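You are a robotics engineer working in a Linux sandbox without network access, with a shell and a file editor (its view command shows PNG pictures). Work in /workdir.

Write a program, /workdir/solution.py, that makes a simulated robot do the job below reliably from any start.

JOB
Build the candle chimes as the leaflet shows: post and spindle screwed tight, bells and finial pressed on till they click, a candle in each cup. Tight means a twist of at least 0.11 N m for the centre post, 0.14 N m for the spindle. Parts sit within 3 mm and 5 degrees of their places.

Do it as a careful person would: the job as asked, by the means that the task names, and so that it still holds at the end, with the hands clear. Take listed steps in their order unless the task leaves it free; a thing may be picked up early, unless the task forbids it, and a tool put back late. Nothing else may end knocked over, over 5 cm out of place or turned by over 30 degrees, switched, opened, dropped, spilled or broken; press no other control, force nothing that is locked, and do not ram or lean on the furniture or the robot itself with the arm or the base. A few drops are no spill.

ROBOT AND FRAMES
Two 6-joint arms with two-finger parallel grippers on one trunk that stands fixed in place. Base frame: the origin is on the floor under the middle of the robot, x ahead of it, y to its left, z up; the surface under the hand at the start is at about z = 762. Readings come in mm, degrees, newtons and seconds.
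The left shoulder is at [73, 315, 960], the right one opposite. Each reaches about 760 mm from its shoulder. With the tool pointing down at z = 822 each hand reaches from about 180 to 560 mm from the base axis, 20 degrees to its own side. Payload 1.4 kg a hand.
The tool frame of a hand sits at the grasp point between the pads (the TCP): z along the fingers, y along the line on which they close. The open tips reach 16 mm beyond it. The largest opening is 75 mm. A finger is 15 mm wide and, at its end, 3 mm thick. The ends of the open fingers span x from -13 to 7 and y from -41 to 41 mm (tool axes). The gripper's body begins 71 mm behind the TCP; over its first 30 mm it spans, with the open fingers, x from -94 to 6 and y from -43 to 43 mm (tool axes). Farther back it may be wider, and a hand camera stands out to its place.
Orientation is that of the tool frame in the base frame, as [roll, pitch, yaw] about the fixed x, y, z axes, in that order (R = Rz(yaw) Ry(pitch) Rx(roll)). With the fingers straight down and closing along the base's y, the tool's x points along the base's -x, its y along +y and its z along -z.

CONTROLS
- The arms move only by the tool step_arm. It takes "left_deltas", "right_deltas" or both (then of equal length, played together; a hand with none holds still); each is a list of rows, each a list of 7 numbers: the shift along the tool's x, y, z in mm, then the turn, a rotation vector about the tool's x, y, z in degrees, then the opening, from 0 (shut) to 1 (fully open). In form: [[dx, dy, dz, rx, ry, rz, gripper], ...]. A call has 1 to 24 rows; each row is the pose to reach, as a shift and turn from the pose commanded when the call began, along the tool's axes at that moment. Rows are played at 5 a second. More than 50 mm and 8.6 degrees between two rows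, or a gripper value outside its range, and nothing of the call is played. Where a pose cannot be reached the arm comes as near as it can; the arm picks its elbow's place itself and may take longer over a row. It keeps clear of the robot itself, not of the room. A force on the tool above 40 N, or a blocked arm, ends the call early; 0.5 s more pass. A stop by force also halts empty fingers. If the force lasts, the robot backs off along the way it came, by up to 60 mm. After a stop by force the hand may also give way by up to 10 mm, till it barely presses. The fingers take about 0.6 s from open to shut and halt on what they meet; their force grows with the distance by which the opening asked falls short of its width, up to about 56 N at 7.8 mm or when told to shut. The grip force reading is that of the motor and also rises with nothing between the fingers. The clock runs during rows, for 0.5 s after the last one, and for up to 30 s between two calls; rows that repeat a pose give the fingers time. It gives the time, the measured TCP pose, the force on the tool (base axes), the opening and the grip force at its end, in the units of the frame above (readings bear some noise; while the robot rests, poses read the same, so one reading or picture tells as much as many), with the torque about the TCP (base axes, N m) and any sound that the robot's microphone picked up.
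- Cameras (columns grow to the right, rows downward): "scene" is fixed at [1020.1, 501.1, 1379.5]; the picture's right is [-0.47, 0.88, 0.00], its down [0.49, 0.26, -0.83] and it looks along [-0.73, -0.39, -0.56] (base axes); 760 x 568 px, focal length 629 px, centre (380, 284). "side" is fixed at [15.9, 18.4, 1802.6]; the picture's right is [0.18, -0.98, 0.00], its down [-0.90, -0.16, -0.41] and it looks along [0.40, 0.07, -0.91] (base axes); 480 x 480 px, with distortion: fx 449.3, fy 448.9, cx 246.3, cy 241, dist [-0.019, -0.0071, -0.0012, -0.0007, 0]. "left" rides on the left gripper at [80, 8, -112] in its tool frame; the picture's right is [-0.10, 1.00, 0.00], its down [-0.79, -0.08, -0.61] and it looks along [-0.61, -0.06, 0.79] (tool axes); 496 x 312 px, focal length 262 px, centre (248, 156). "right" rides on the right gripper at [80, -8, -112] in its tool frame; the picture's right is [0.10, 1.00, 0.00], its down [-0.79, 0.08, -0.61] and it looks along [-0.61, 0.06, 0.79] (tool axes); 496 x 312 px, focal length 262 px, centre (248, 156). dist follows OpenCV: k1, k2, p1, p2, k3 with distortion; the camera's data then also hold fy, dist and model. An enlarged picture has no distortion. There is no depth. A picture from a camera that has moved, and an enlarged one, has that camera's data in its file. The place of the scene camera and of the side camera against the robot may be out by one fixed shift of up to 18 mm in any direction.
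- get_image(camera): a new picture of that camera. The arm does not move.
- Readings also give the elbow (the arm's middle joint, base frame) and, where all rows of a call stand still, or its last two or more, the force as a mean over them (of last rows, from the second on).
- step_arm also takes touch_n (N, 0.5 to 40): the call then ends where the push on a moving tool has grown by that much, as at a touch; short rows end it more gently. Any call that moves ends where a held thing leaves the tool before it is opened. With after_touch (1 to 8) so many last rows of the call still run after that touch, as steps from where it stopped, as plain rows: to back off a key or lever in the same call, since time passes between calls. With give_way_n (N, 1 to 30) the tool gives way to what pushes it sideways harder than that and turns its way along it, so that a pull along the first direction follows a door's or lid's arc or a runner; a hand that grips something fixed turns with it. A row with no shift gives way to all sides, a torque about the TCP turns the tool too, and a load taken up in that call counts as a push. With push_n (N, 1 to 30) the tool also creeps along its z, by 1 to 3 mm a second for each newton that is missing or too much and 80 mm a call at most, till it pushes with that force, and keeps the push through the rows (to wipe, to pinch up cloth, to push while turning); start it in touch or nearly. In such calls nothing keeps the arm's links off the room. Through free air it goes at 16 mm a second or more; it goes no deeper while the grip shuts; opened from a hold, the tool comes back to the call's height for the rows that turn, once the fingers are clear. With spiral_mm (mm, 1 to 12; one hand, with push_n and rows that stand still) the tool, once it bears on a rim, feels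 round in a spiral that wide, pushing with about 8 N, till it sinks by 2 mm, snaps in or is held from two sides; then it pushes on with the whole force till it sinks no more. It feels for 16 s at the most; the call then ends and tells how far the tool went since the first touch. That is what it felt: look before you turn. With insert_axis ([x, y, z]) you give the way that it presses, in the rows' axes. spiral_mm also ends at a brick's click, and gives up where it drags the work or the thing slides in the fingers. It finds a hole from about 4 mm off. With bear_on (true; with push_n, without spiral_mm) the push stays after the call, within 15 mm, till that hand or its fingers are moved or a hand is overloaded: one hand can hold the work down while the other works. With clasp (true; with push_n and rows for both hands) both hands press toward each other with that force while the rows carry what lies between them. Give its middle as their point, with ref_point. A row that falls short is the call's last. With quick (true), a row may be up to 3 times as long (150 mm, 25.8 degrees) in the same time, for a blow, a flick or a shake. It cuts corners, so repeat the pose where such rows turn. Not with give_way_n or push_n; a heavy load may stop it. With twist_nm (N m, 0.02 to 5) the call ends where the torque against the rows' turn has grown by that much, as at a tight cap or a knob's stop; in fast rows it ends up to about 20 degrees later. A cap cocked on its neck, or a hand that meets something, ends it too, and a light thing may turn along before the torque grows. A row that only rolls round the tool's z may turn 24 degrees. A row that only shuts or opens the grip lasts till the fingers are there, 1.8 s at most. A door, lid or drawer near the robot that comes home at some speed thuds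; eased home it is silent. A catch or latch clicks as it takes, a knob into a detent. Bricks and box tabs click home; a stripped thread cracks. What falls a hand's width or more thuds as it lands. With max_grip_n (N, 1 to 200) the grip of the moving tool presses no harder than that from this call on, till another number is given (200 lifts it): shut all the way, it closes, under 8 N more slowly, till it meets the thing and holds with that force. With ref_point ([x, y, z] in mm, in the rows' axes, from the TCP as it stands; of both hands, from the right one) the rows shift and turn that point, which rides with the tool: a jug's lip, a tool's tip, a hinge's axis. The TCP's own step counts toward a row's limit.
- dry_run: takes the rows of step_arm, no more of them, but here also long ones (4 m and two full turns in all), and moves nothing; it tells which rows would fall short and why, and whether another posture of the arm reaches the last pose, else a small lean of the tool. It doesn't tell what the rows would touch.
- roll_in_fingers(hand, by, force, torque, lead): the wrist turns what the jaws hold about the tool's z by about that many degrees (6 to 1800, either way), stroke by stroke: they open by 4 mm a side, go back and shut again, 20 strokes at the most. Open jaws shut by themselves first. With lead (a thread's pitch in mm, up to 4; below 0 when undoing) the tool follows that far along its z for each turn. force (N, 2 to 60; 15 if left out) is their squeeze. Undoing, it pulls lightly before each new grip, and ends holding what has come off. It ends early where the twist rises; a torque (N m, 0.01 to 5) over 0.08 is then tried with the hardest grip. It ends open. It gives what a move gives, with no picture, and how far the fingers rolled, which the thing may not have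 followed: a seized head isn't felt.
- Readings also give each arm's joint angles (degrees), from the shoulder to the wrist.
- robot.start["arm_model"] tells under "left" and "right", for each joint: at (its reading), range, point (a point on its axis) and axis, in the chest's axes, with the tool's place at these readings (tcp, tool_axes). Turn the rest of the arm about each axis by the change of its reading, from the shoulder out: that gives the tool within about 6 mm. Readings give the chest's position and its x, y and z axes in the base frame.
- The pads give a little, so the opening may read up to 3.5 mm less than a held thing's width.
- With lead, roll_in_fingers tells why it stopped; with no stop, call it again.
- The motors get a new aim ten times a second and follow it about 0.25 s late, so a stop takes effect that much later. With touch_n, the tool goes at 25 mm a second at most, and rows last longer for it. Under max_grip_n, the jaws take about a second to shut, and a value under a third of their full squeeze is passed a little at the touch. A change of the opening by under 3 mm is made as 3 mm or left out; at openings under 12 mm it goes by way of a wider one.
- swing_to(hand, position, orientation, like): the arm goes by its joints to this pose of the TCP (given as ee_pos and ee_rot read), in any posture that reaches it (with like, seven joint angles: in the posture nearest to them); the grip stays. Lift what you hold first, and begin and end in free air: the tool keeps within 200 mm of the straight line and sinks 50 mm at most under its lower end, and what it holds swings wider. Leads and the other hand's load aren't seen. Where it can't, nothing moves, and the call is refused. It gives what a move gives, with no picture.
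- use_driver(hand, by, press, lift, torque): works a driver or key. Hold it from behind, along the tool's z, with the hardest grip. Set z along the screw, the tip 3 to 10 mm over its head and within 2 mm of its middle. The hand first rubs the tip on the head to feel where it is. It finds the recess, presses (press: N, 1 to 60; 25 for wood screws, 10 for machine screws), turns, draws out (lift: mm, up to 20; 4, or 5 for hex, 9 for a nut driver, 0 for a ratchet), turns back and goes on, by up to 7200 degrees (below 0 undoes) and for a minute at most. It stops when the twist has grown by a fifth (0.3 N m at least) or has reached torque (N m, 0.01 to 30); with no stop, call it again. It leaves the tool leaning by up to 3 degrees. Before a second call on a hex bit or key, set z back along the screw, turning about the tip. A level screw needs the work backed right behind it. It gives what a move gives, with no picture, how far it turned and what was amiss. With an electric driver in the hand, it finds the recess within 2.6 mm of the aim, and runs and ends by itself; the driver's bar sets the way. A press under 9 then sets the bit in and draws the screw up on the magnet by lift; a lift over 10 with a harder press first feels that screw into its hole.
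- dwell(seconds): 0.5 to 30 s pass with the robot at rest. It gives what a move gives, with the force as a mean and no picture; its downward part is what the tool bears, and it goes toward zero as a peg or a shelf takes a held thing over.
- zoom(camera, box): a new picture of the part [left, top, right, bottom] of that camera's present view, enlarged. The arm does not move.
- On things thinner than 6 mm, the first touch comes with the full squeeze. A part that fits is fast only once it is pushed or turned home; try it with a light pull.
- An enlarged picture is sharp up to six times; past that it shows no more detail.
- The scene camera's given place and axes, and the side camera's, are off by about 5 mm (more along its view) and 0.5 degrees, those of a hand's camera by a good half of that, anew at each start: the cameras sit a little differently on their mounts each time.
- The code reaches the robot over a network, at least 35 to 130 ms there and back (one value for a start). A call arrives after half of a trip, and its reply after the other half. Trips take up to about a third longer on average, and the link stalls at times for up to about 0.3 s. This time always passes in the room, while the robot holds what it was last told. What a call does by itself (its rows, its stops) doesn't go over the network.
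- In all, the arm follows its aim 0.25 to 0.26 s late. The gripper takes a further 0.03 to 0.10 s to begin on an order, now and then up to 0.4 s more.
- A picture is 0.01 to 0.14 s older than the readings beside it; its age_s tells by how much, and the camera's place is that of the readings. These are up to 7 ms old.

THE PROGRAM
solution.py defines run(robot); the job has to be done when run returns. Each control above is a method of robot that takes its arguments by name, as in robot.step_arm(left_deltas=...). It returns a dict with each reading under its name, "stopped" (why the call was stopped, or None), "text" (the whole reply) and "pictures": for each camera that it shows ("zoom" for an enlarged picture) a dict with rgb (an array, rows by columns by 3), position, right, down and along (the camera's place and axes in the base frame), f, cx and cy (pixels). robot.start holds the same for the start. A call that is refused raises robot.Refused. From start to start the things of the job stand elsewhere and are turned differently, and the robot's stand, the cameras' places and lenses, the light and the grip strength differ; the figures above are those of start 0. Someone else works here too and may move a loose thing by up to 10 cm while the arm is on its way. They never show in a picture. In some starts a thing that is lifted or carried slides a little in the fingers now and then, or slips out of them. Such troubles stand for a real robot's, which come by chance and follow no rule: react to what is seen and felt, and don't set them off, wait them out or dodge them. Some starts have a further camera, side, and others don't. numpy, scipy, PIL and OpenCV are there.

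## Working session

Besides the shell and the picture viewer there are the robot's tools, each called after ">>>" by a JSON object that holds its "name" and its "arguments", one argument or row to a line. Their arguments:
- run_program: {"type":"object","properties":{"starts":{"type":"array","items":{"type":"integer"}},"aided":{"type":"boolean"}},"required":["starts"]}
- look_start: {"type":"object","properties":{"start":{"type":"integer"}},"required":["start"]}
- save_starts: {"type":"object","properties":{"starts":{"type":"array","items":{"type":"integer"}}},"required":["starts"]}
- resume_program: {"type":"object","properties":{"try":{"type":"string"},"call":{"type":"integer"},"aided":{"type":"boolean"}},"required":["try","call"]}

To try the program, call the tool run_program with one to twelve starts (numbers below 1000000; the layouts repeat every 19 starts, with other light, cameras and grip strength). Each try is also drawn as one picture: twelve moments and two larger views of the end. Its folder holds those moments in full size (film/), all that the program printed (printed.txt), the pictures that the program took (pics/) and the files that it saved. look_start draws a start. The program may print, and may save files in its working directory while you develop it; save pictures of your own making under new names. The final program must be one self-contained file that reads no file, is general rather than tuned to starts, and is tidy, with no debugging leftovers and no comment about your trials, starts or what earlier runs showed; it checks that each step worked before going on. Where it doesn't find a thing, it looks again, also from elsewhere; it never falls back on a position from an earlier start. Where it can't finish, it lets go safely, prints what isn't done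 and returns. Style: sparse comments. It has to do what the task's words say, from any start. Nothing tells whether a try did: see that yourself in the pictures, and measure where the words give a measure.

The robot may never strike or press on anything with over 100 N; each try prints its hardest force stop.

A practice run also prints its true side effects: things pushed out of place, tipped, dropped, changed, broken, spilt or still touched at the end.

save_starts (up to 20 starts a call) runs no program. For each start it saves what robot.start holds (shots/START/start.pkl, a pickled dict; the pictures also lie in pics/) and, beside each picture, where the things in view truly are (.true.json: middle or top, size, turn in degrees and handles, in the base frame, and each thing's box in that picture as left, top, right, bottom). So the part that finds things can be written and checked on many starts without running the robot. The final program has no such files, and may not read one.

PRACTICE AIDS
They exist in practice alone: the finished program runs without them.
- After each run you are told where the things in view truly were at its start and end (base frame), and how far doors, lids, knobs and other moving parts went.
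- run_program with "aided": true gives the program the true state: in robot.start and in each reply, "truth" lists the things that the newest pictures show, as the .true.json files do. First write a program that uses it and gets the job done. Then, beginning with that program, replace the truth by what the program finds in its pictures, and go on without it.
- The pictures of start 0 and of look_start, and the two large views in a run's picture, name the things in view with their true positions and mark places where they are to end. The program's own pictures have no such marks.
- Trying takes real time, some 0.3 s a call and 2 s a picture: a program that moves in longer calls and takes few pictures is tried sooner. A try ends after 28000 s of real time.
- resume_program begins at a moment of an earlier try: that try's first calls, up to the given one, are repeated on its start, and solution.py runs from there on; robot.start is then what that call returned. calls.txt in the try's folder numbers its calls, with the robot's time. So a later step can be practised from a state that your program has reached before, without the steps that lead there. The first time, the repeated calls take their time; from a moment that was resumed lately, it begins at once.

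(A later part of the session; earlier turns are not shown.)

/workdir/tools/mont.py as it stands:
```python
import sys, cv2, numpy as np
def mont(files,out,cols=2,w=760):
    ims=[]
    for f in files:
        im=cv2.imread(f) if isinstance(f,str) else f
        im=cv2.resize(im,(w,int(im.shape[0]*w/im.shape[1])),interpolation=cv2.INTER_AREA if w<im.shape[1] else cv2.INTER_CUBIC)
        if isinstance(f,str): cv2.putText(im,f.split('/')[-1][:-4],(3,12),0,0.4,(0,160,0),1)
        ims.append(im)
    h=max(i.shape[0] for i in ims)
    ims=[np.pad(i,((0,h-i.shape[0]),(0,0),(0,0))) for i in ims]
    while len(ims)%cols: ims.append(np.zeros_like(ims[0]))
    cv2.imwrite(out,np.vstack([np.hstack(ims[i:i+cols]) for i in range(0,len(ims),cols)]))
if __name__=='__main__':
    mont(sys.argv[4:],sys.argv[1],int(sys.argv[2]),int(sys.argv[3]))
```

>>> {"name": "run_program", "arguments": {
  "starts": [216,217,218,219,220,221,222,223]
}}

```text
start 216: the program ran to its end; ended at 1344 s after 1025 calls; force stops 0; side effects: none; picture: runs/048_start216/film.png
truly, at the start (base frame, mm): chime base middle [383.0, -45.0, 779.0], turned -5.0 degrees; chime candle middle [577.0, 272.0, 818.0], turned -91.0 degrees; chime candle middle [576.0, 227.0, 818.0], turned -91.0 degrees; chime candle middle [576.0, 182.0, 818.0], turned -91.0 degrees; chime candle middle [575.0, 137.0, 818.0], turned -91.0 degrees; bell arm middle [546.0, -56.0, 775.0], turned -110.0 degrees; vane wheel middle [461.0, -310.0, 806.0], turned -136.0 degrees; centre post middle [500.0, -190.0, 830.0], turned -93.0 degrees; spindle middle [333.0, -175.0, 773.0], turned -52.0 degrees; bell middle [451.0, 284.0, 777.0], turned 46.0 degrees; bell middle [387.0, 134.0, 777.0], turned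 99.0 degrees; flame finial middle [391.0, 305.0, 771.0], turned 49.0 degrees; flapjack middle [573.0, 694.0, 779.0], turned -171.0 degrees; leaflet middle [730.0, -131.0, 895.0], turned -84.0 degrees
truly, at the end (base frame, mm): chime base middle [384.0, -45.0, 779.0], turned -4.0 degrees; chime candle middle [426.0, -9.0, 822.0], turned -156.0 degrees; chime candle middle [348.0, -3.0, 822.0], turned -134.0 degrees; chime candle middle [420.0, -88.0, 822.0], turned -150.0 degrees; chime candle middle [342.0, -81.0, 822.0], turned -114.0 degrees; bell arm middle [384.0, -44.0, 912.0], turned -95.0 degrees; vane wheel middle [383.0, -45.0, 963.0], turned -102.0 degrees; centre post middle [384.0, -45.0, 853.0], turned -66.0 degrees; spindle middle [384.0, -45.0, 951.0], turned -160.0 degrees; bell middle [378.0, -102.0, 921.0], turned -28.0 degrees; bell middle [389.0, 14.0, 921.0], turned 89.0 degrees; flame finial middle [385.0, -46.0, 1018.0], turned 33.0 degrees; travel candle middle [70.0, -620.0, 758.0], turned -168.0 degrees; tea light box middle [80.0, -720.0, 757.0], turned 178.0 degrees; votive box middle [-35.0, -620.0, 761.0], turned 176.0 degrees; flapjack middle [573.0, 694.0, 779.0], turned -171.0 degrees

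start 217: the program ran to its end; ended at 1279 s after 1025 calls; force stops 0; side effects: none; picture: runs/048_start217/film.png
truly, at the start (base frame, mm): chime base middle [414.0, 86.0, 779.0], turned 144.0 degrees; chime candle middle [461.0, 418.0, 818.0], turned -76.0 degrees; chime candle middle [472.0, 374.0, 818.0], turned -76.0 degrees; chime candle middle [483.0, 331.0, 818.0], turned -76.0 degrees; chime candle middle [494.0, 287.0, 818.0], turned -76.0 degrees; bell arm middle [287.0, -198.0, 775.0], turned 67.0 degrees; vane wheel middle [463.0, -157.0, 806.0], turned -167.0 degrees; centre post middle [308.0, -67.0, 830.0], turned -105.0 degrees; spindle middle [248.0, -1.0, 773.0], turned -127.0 degrees; bell middle [351.0, 501.0, 777.0], turned -30.0 degrees; bell middle [363.0, 233.0, 777.0], turned -151.0 degrees; flame finial middle [245.0, 478.0, 771.0], turned -137.0 degrees; candle rack middle [478.0, 352.0, 775.0], turned -76.0 degrees; leaflet middle [657.0, 82.0, 895.0], turned -89.0 degrees
truly, at the end (base frame, mm): chime base middle [414.0, 86.0, 779.0], turned 143.0 degrees; chime candle middle [406.0, 142.0, 822.0], turned 31.0 degrees; chime candle middle [359.0, 79.0, 822.0], turned -147.0 degrees; chime candle middle [469.0, 94.0, 822.0], turned -88.0 degrees; chime candle middle [422.0, 31.0, 822.0], turned -128.0 degrees; bell arm middle [414.0, 87.0, 912.0], turned 143.0 degrees; vane wheel middle [413.0, 86.0, 963.0], turned -145.0 degrees; centre post middle [414.0, 86.0, 853.0], turned -59.0 degrees; spindle middle [414.0, 86.0, 951.0], turned 120.0 degrees; bell middle [460.0, 52.0, 921.0], turned -86.0 degrees; bell middle [368.0, 122.0, 921.0], turned -169.0 degrees; flame finial middle [413.0,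 86.0, 1018.0], turned 171.0 degrees; candle rack middle [477.0, 353.0, 775.0], turned -77.0 degrees

start 218: the program ran to its end; ended at 2272 s after 2158 calls; force stops 0; side effects: none; picture: runs/048_start218/film.png
truly, at the start (base frame, mm): chime base middle [392.0, -30.0, 779.0], turned -99.0 degrees; chime candle middle [509.0, 388.0, 818.0], turned -66.0 degrees; chime candle middle [528.0, 347.0, 818.0], turned -66.0 degrees; chime candle middle [546.0, 306.0, 818.0], turned -66.0 degrees; chime candle middle [564.0, 265.0, 818.0], turned -66.0 degrees; bell arm middle [335.0, -175.0, 775.0], turned -9.0 degrees; vane wheel middle [454.0, -296.0, 806.0], turned 175.0 degrees; centre post middle [546.0, -92.0, 830.0], turned -97.0 degrees; spindle middle [533.0, 21.0, 773.0], turned -103.0 degrees; bell middle [400.0, 160.0, 777.0], turned 112.0 degrees; bell middle [403.0, 225.0, 777.0], turned -118.0 degrees; flame finial middle [293.0, 402.0, 771.0], turned 110.0 degrees; candle rack middle [537.0, 327.0, 775.0], turned -66.0 degrees; travel candle middle [70.0, -570.0, 758.0], turned -168.0 degrees; tea light box middle [80.0, -670.0, 757.0], turned 178.0 degrees; votive box middle [-35.0, -570.0, 761.0], turned 176.0 degrees
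truly, at the end (base frame, mm): chime base middle [390.0, -30.0, 779.0], turned -98.0 degrees; chime candle middle [357.0, 13.0, 822.0], turned -118.0 degrees; chime candle middle [435.0, 3.0, 822.0], turned -57.0 degrees; chime candle middle [346.0, -64.0, 822.0], turned 157.0 degrees; chime candle middle [424.0, -75.0, 822.0], turned -156.0 degrees; bell arm middle [391.0, -30.0, 912.0], turned -8.0 degrees; vane wheel middle [391.0, -31.0, 963.0], turned -142.0 degrees; centre post middle [390.0, -30.0, 853.0], turned -72.0 degrees; spindle middle [390.0, -30.0, 951.0], turned 166.0 degrees; bell middle [448.0, -37.0, 921.0], turned 112.0 degrees; bell middle [333.0, -22.0, 921.0], turned -144.0 degrees; flame finial middle [391.0, -31.0, 1018.0], turned 144.0 degrees; travel candle middle [70.0, -570.0, 758.0], turned -168.0 degrees; tea light box middle [80.0, -670.0, 757.0], turned 178.0 degrees; votive box middle [-35.0, -570.0, 761.0], turned 176.0 degrees; candle rack middle [535.0, 328.0, 775.0], turned -65.0 degrees

start 219: the program ran to its end; ended at 1304 s after 1069 calls; force stops 0; side effects: none; picture: runs/048_start219/film.png
truly, at the start (base frame, mm): chime base middle [434.0, 12.0, 779.0], turned 19.0 degrees; chime candle middle [423.0, 290.0, 818.0], turned -88.0 degrees; chime candle middle [425.0, 245.0, 818.0], turned -88.0 degrees; chime candle middle [427.0, 200.0, 818.0], turned -88.0 degrees; chime candle middle [428.0, 155.0, 818.0], turned -88.0 degrees; bell arm middle [323.0, -198.0, 775.0], turned -4.0 degrees; vane wheel middle [307.0, -314.0, 806.0], turned -70.0 degrees; centre post middle [424.0, -171.0, 830.0], turned -127.0 degrees; spindle middle [236.0, -98.0, 773.0], turned -73.0 degrees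; bell middle [320.0, 193.0, 777.0], turned 92.0 degrees; bell middle [212.0, 130.0, 777.0], turned 55.0 degrees; flame finial middle [574.0, 193.0, 771.0], turned 141.0 degrees; candle rack middle [426.0, 223.0, 775.0], turned -88.0 degrees; flapjack middle [523.0, 694.0, 779.0], turned -171.0 degrees; flapjack middle [556.0, 700.0, 779.0], turned -171.0 degrees; leaflet middle [696.0, -108.0, 895.0], turned -84.0 degrees
truly, at the end (base frame, mm): chime base middle [434.0, 15.0, 779.0], turned 16.0 degrees; chime candle middle [386.0, 42.0, 822.0], turned -123.0 degrees; chime candle middle [461.0, 64.0, 822.0], turned -44.0 degrees; chime candle middle [408.0, -34.0, 822.0], turned -163.0 degrees; chime candle middle [483.0, -12.0, 822.0], turned -118.0 degrees; bell arm middle [435.0, 16.0, 912.0], turned 17.0 degrees; vane wheel middle [434.0, 15.0, 963.0], turned -47.0 degrees; centre post middle [434.0, 15.0, 853.0], turned -137.0 degrees; spindle middle [434.0, 15.0, 951.0], turned 113.0 degrees; bell middle [490.0, 33.0, 921.0], turned 70.0 degrees; bell middle [379.0, -1.0, 921.0], turned 73.0 degrees; flame finial middle [436.0, 15.0, 1018.0], turned -160.0 degrees; travel candle middle [20.0, -620.0, 758.0], turned -168.0 degrees; candle rack middle [420.0, 223.0, 775.0], turned -88.0 degrees; flapjack middle [523.0, 694.0, 779.0], turned -171.0 degrees; tea light box middle [30.0, -720.0, 757.0], turned 178.0 degrees

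start 220: the program ran to its end; ended at 1428 s after 1147 calls; force stops 0; side effects: none; picture: runs/048_start220/film.png
truly, at the start (base frame, mm): chime base middle [303.0, 69.0, 779.0], turned 87.0 degrees; chime candle middle [380.0, 357.0, 818.0], turned -90.0 degrees; chime candle middle [380.0, 312.0, 818.0], turned -90.0 degrees; chime candle middle [380.0, 267.0, 818.0], turned -90.0 degrees; chime candle middle [380.0, 222.0, 818.0], turned -90.0 degrees; bell arm middle [202.0, -241.0, 775.0], turned -100.0 degrees; vane wheel middle [335.0, -252.0, 806.0], turned 162.0 degrees; centre post middle [269.0, -97.0, 830.0], turned -62.0 degrees; spindle middle [176.0, -49.0, 773.0], turned -147.0 degrees; bell middle [232.0, 199.0, 777.0], turned -149.0 degrees; bell middle [219.0, 347.0, 777.0], turned -105.0 degrees; flame finial middle [453.0, 270.0, 771.0], turned 84.0 degrees; candle rack middle [380.0, 290.0, 775.0], turned -90.0 degrees; leaflet middle [585.0, -163.0, 895.0], turned -73.0 degrees
truly, at the end (base frame, mm): chime base middle [303.0, 69.0, 779.0], turned 86.0 degrees; chime candle middle [267.0, 111.0, 822.0], turned -84.0 degrees; chime candle middle [346.0, 106.0, 822.0], turned -84.0 degrees; chime candle middle [262.0, 32.0, 822.0], turned -164.0 degrees; chime candle middle [340.0, 27.0, 822.0], turned -144.0 degrees; bell arm middle [303.0, 69.0, 912.0], turned -94.0 degrees; vane wheel middle [304.0, 69.0, 963.0], turned 175.0 degrees; centre post middle [303.0, 69.0, 853.0], turned -51.0 degrees; spindle middle [303.0, 69.0, 951.0], turned -128.0 degrees; bell middle [307.0, 127.0, 921.0], turned 178.0 degrees; bell middle [299.0, 12.0, 921.0], turned -139.0 degrees; flame finial middle [304.0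, 69.0, 1018.0], turned 143.0 degrees; candle rack middle [379.0, 290.0, 775.0], turned -90.0 degrees; travel candle middle [-30.0, -570.0, 758.0], turned -168.0 degrees; flapjack middle [473.0, 744.0, 779.0], turned -171.0 degrees; flapjack middle [506.0, 750.0, 779.0], turned -171.0 degrees

start 221: the program ran to its end; ended at 1602 s after 1449 calls; force stops 0; side effects: none; picture: runs/048_start221/film.png
truly, at the start (base frame, mm): chime base middle [415.0, -23.0, 779.0], turned 168.0 degrees; chime candle middle [447.0, 330.0, 818.0], turned -112.0 degrees; chime candle middle [430.0, 288.0, 818.0], turned -112.0 degrees; chime candle middle [413.0, 247.0, 818.0], turned -112.0 degrees; chime candle middle [396.0, 205.0, 818.0], turned -112.0 degrees; bell arm middle [295.0, -145.0, 775.0], turned -90.0 degrees; vane wheel middle [318.0, -309.0, 806.0], turned -8.0 degrees; centre post middle [520.0, -187.0, 830.0], turned -91.0 degrees; spindle middle [474.0, -301.0, 773.0], turned 60.0 degrees; bell middle [316.0, 157.0, 777.0], turned -70.0 degrees; bell middle [558.0, 181.0, 777.0], turned 99.0 degrees; flame finial middle [226.0, 365.0, 771.0], turned -52.0 degrees; candle rack middle [422.0, 268.0, 775.0], turned -112.0 degrees; leaflet middle [669.0, -126.0, 895.0], turned -86.0 degrees
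truly, at the end (base frame, mm): chime base middle [412.0, -24.0, 779.0], turned 169.0 degrees; chime candle middle [381.0, 22.0, 822.0], turned -143.0 degrees; chime candle middle [458.0, 7.0, 822.0], turned -84.0 degrees; chime candle middle [366.0, -55.0, 822.0], turned 160.0 degrees; chime candle middle [444.0, -70.0, 822.0], turned -143.0 degrees; bell arm middle [412.0, -24.0, 912.0], turned -101.0 degrees; vane wheel middle [412.0, -24.0, 963.0], turned 11.0 degrees; centre post middle [412.0, -24.0, 853.0], turned -73.0 degrees; spindle middle [412.0, -24.0, 951.0], turned 160.0 degrees; bell middle [423.0, 33.0, 921.0], turned -73.0 degrees; bell middle [401.0, -81.0, 921.0], turned 75.0 degrees; flame finial middle [414.0, -24.0, 1018.0], turned 134.0 degrees; candle rack middle [420.0, 266.0, 775.0], turned -112.0 degrees; flapjack middle [523.0, 694.0, 779.0], turned -170.0 degrees; flapjack middle [556.0, 700.0, 779.0], turned -171.0 degrees

start 222: the program ran to its end; ended at 1424 s after 1162 calls; force stops 0; side effects: none; picture: runs/048_start222/film.png
truly, at the start (base frame, mm): chime base middle [417.0, 8.0, 779.0], turned 164.0 degrees; chime candle middle [438.0, 322.0, 818.0], turned -92.0 degrees; chime candle middle [436.0, 277.0, 818.0], turned -92.0 degrees; chime candle middle [435.0, 232.0, 818.0], turned -92.0 degrees; chime candle middle [434.0, 187.0, 818.0], turned -92.0 degrees; bell arm middle [274.0, -20.0, 775.0], turned -78.0 degrees; vane wheel middle [440.0, -292.0, 806.0], turned 64.0 degrees; centre post middle [405.0, -139.0, 830.0], turned -101.0 degrees; spindle middle [284.0, -240.0, 773.0], turned 168.0 degrees; bell middle [343.0, 207.0, 777.0], turned -141.0 degrees; bell middle [557.0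, 233.0, 777.0], turned 60.0 degrees; flame finial middle [406.0, 495.0, 771.0], turned -165.0 degrees; candle rack middle [436.0, 254.0, 775.0], turned -92.0 degrees; leaflet middle [687.0, -65.0, 895.0], turned -78.0 degrees
truly, at the end (base frame, mm): chime base middle [418.0, 8.0, 779.0], turned 164.0 degrees; chime candle middle [391.0, 58.0, 822.0], turned -24.0 degrees; chime candle middle [466.0, 35.0, 822.0], turned -23.0 degrees; chime candle middle [369.0, -19.0, 822.0], turned 174.0 degrees; chime candle middle [444.0, -41.0, 822.0], turned -166.0 degrees; bell arm middle [417.0, 8.0, 912.0], turned -107.0 degrees; vane wheel middle [417.0, 8.0, 963.0], turned 88.0 degrees; centre post middle [418.0, 8.0, 853.0], turned -78.0 degrees; spindle middle [418.0, 8.0, 951.0], turned -170.0 degrees; bell middle [401.0, -48.0, 921.0], turned -165.0 degrees; bell middle [434.0, 63.0, 921.0], turned 31.0 degrees; flame finial middle [417.0, 8.0, 1018.0], turned 165.0 degrees; candle rack middle [434.0, 255.0, 775.0], turned -92.0 degrees; travel candle middle [20.0, -570.0, 758.0], turned -168.0 degrees; tea light box middle [30.0, -670.0, 757.0], turned 178.0 degrees; votive box middle [-85.0, -570.0, 761.0], turned 176.0 degrees

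start 223: the program ran to its end; ended at 1399 s after 1054 calls; force stops 0; side effects: none; picture: runs/048_start223/film.png
truly, at the start (base frame, mm): chime base middle [404.0, 9.0, 779.0], turned 29.0 degrees; chime candle middle [521.0, 317.0, 818.0], turned -66.0 degrees; chime candle middle [539.0, 276.0, 818.0], turned -66.0 degrees; chime candle middle [557.0, 234.0, 818.0], turned -66.0 degrees; chime candle middle [575.0, 193.0, 818.0], turned -66.0 degrees; bell arm middle [310.0, -171.0, 775.0], turned -174.0 degrees; vane wheel middle [377.0, -323.0, 806.0], turned 99.0 degrees; centre post middle [558.0, -111.0, 830.0], turned -92.0 degrees; spindle middle [469.0, -170.0, 773.0], turned 58.0 degrees; bell middle [417.0, 220.0, 777.0], turned -60.0 degrees; bell middle [327.0, 365.0, 777.0], turned -115.0 degrees; flame finial middle [292.0, 265.0, 771.0], turned -129.0 degrees; candle rack middle [548.0, 255.0, 775.0], turned -66.0 degrees; leaflet middle [730.0, -147.0, 895.0], turned -96.0 degrees
truly, at the end (base frame, mm): chime base middle [404.0, 9.0, 779.0], turned 29.0 degrees; chime candle middle [418.0, 62.0, 822.0], turned -31.0 degrees; chime candle middle [351.0, 23.0, 822.0], turned -131.0 degrees; chime candle middle [458.0, -6.0, 822.0], turned -113.0 degrees; chime candle middle [389.0, -45.0, 822.0], turned -71.0 degrees; bell arm middle [404.0, 9.0, 912.0], turned -151.0 degrees; vane wheel middle [403.0, 9.0, 963.0], turned 143.0 degrees; centre post middle [404.0, 9.0, 853.0], turned -62.0 degrees; spindle middle [404.0, 9.0, 951.0], turned -173.0 degrees; bell middle [353.0, -20.0, 921.0], turned -111.0 degrees; bell middle [454.0, 37.0, 921.0], turned -164.0 degrees; flame finial middle [403.0, 9.0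, 1018.0], turned 146.0 degrees; tea light box middle [80.0, -720.0, 757.0], turned 178.0 degrees; candle rack middle [543.0, 257.0, 775.0], turned -66.0 degrees
```

```bash
cd /workdir && cmp solution.py final_048.py && cmp solution.py runs/048_start216/solution.py && echo same; for d in runs/048_start2*; do echo "$d: $(cat $d/printed.txt)"; done; python3 tools/mont.py /tmp/m.png 4 470 $(for d in runs/048_start2*; do ls $d/film/11_*; done)
```

```text
same
runs/048_start216: 
runs/048_start217: 
runs/048_start218: 
runs/048_start219: 
runs/048_start220: 
runs/048_start221: 
runs/048_start222: 
runs/048_start223: 
```

View /tmp/m.png

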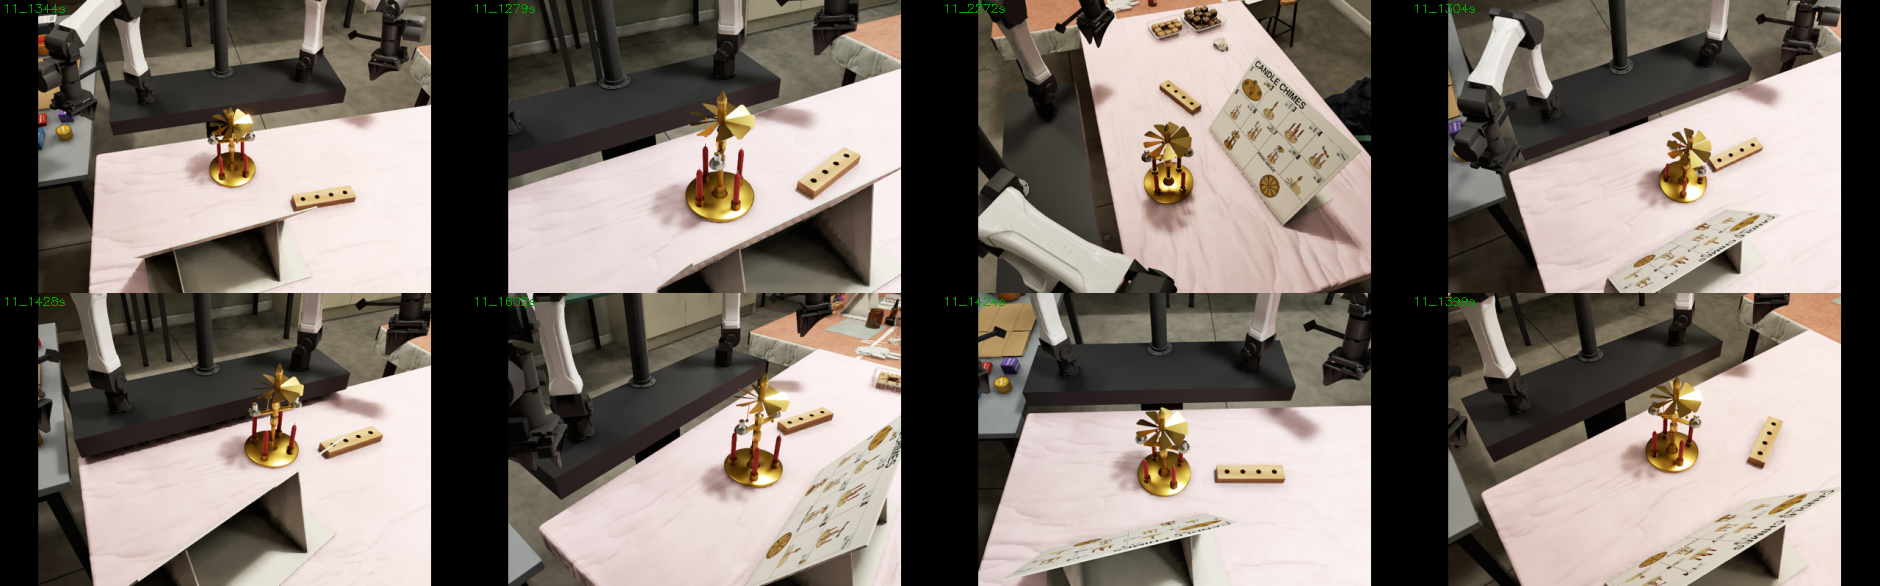

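View /workdir/runs/048_start218/film.png

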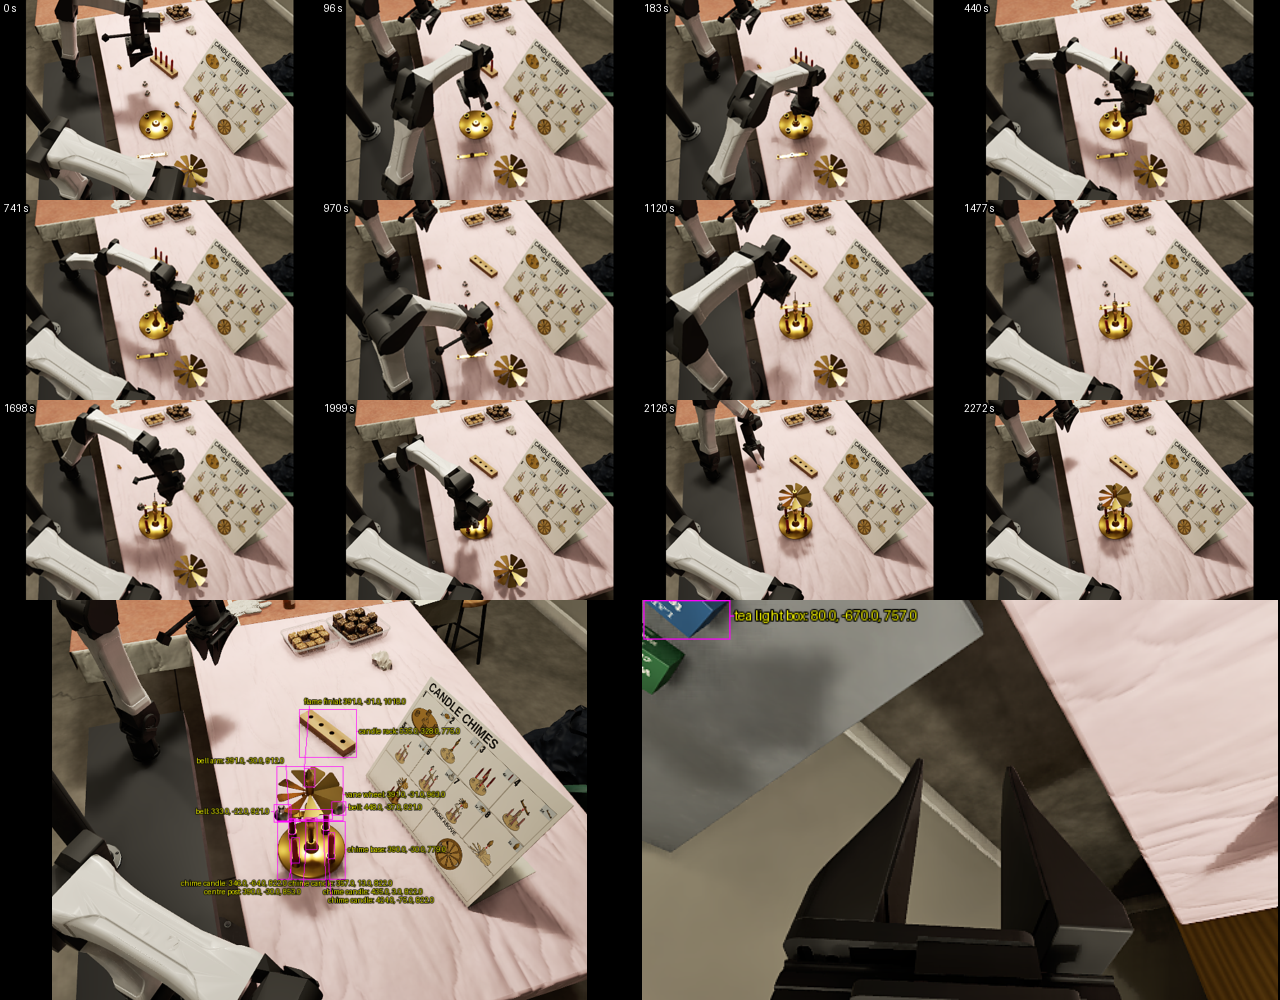

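View /workdir/runs/048_start221/film.png

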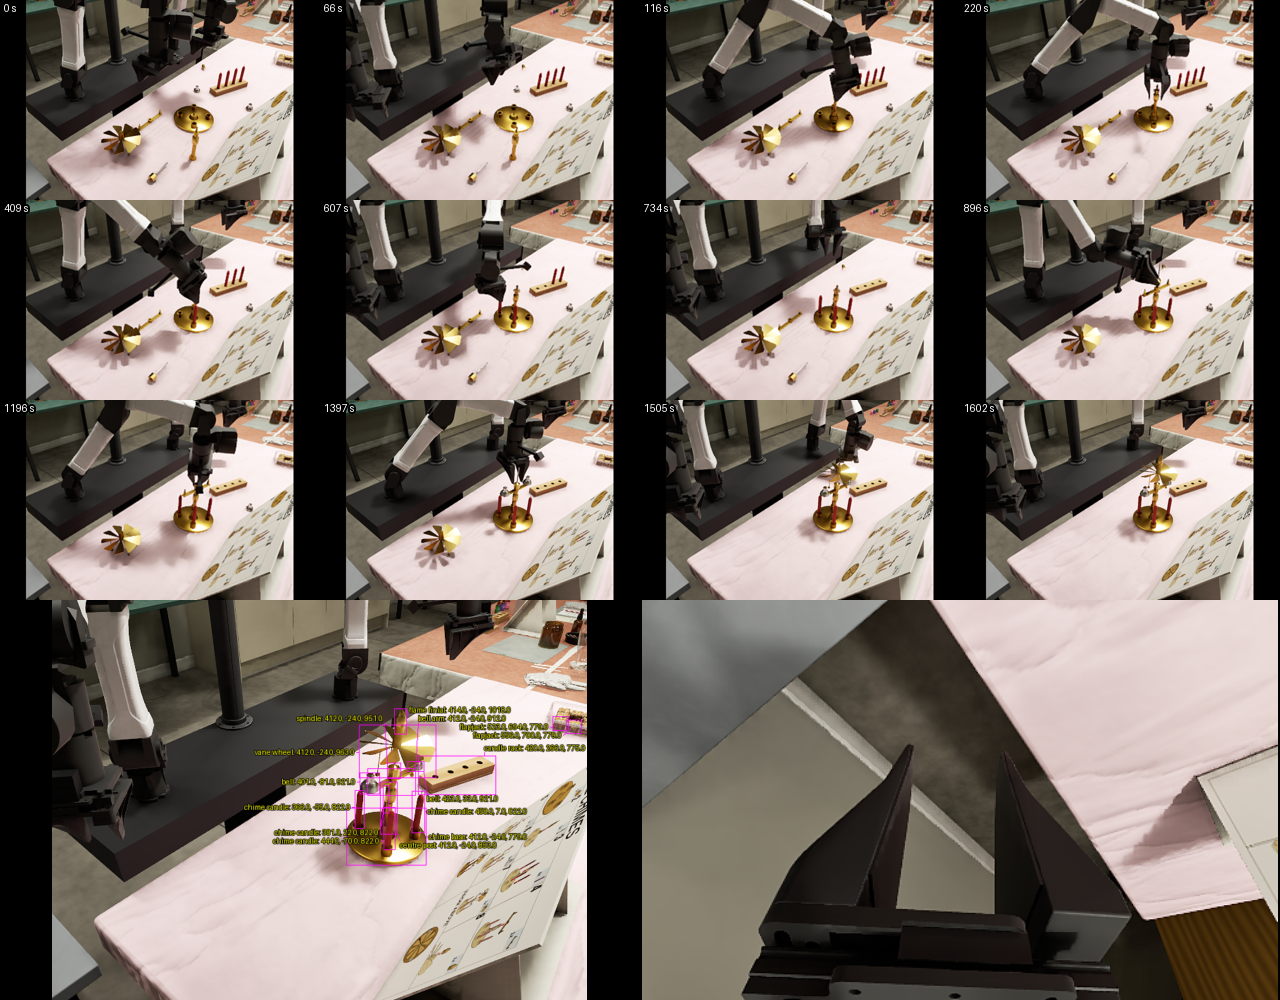

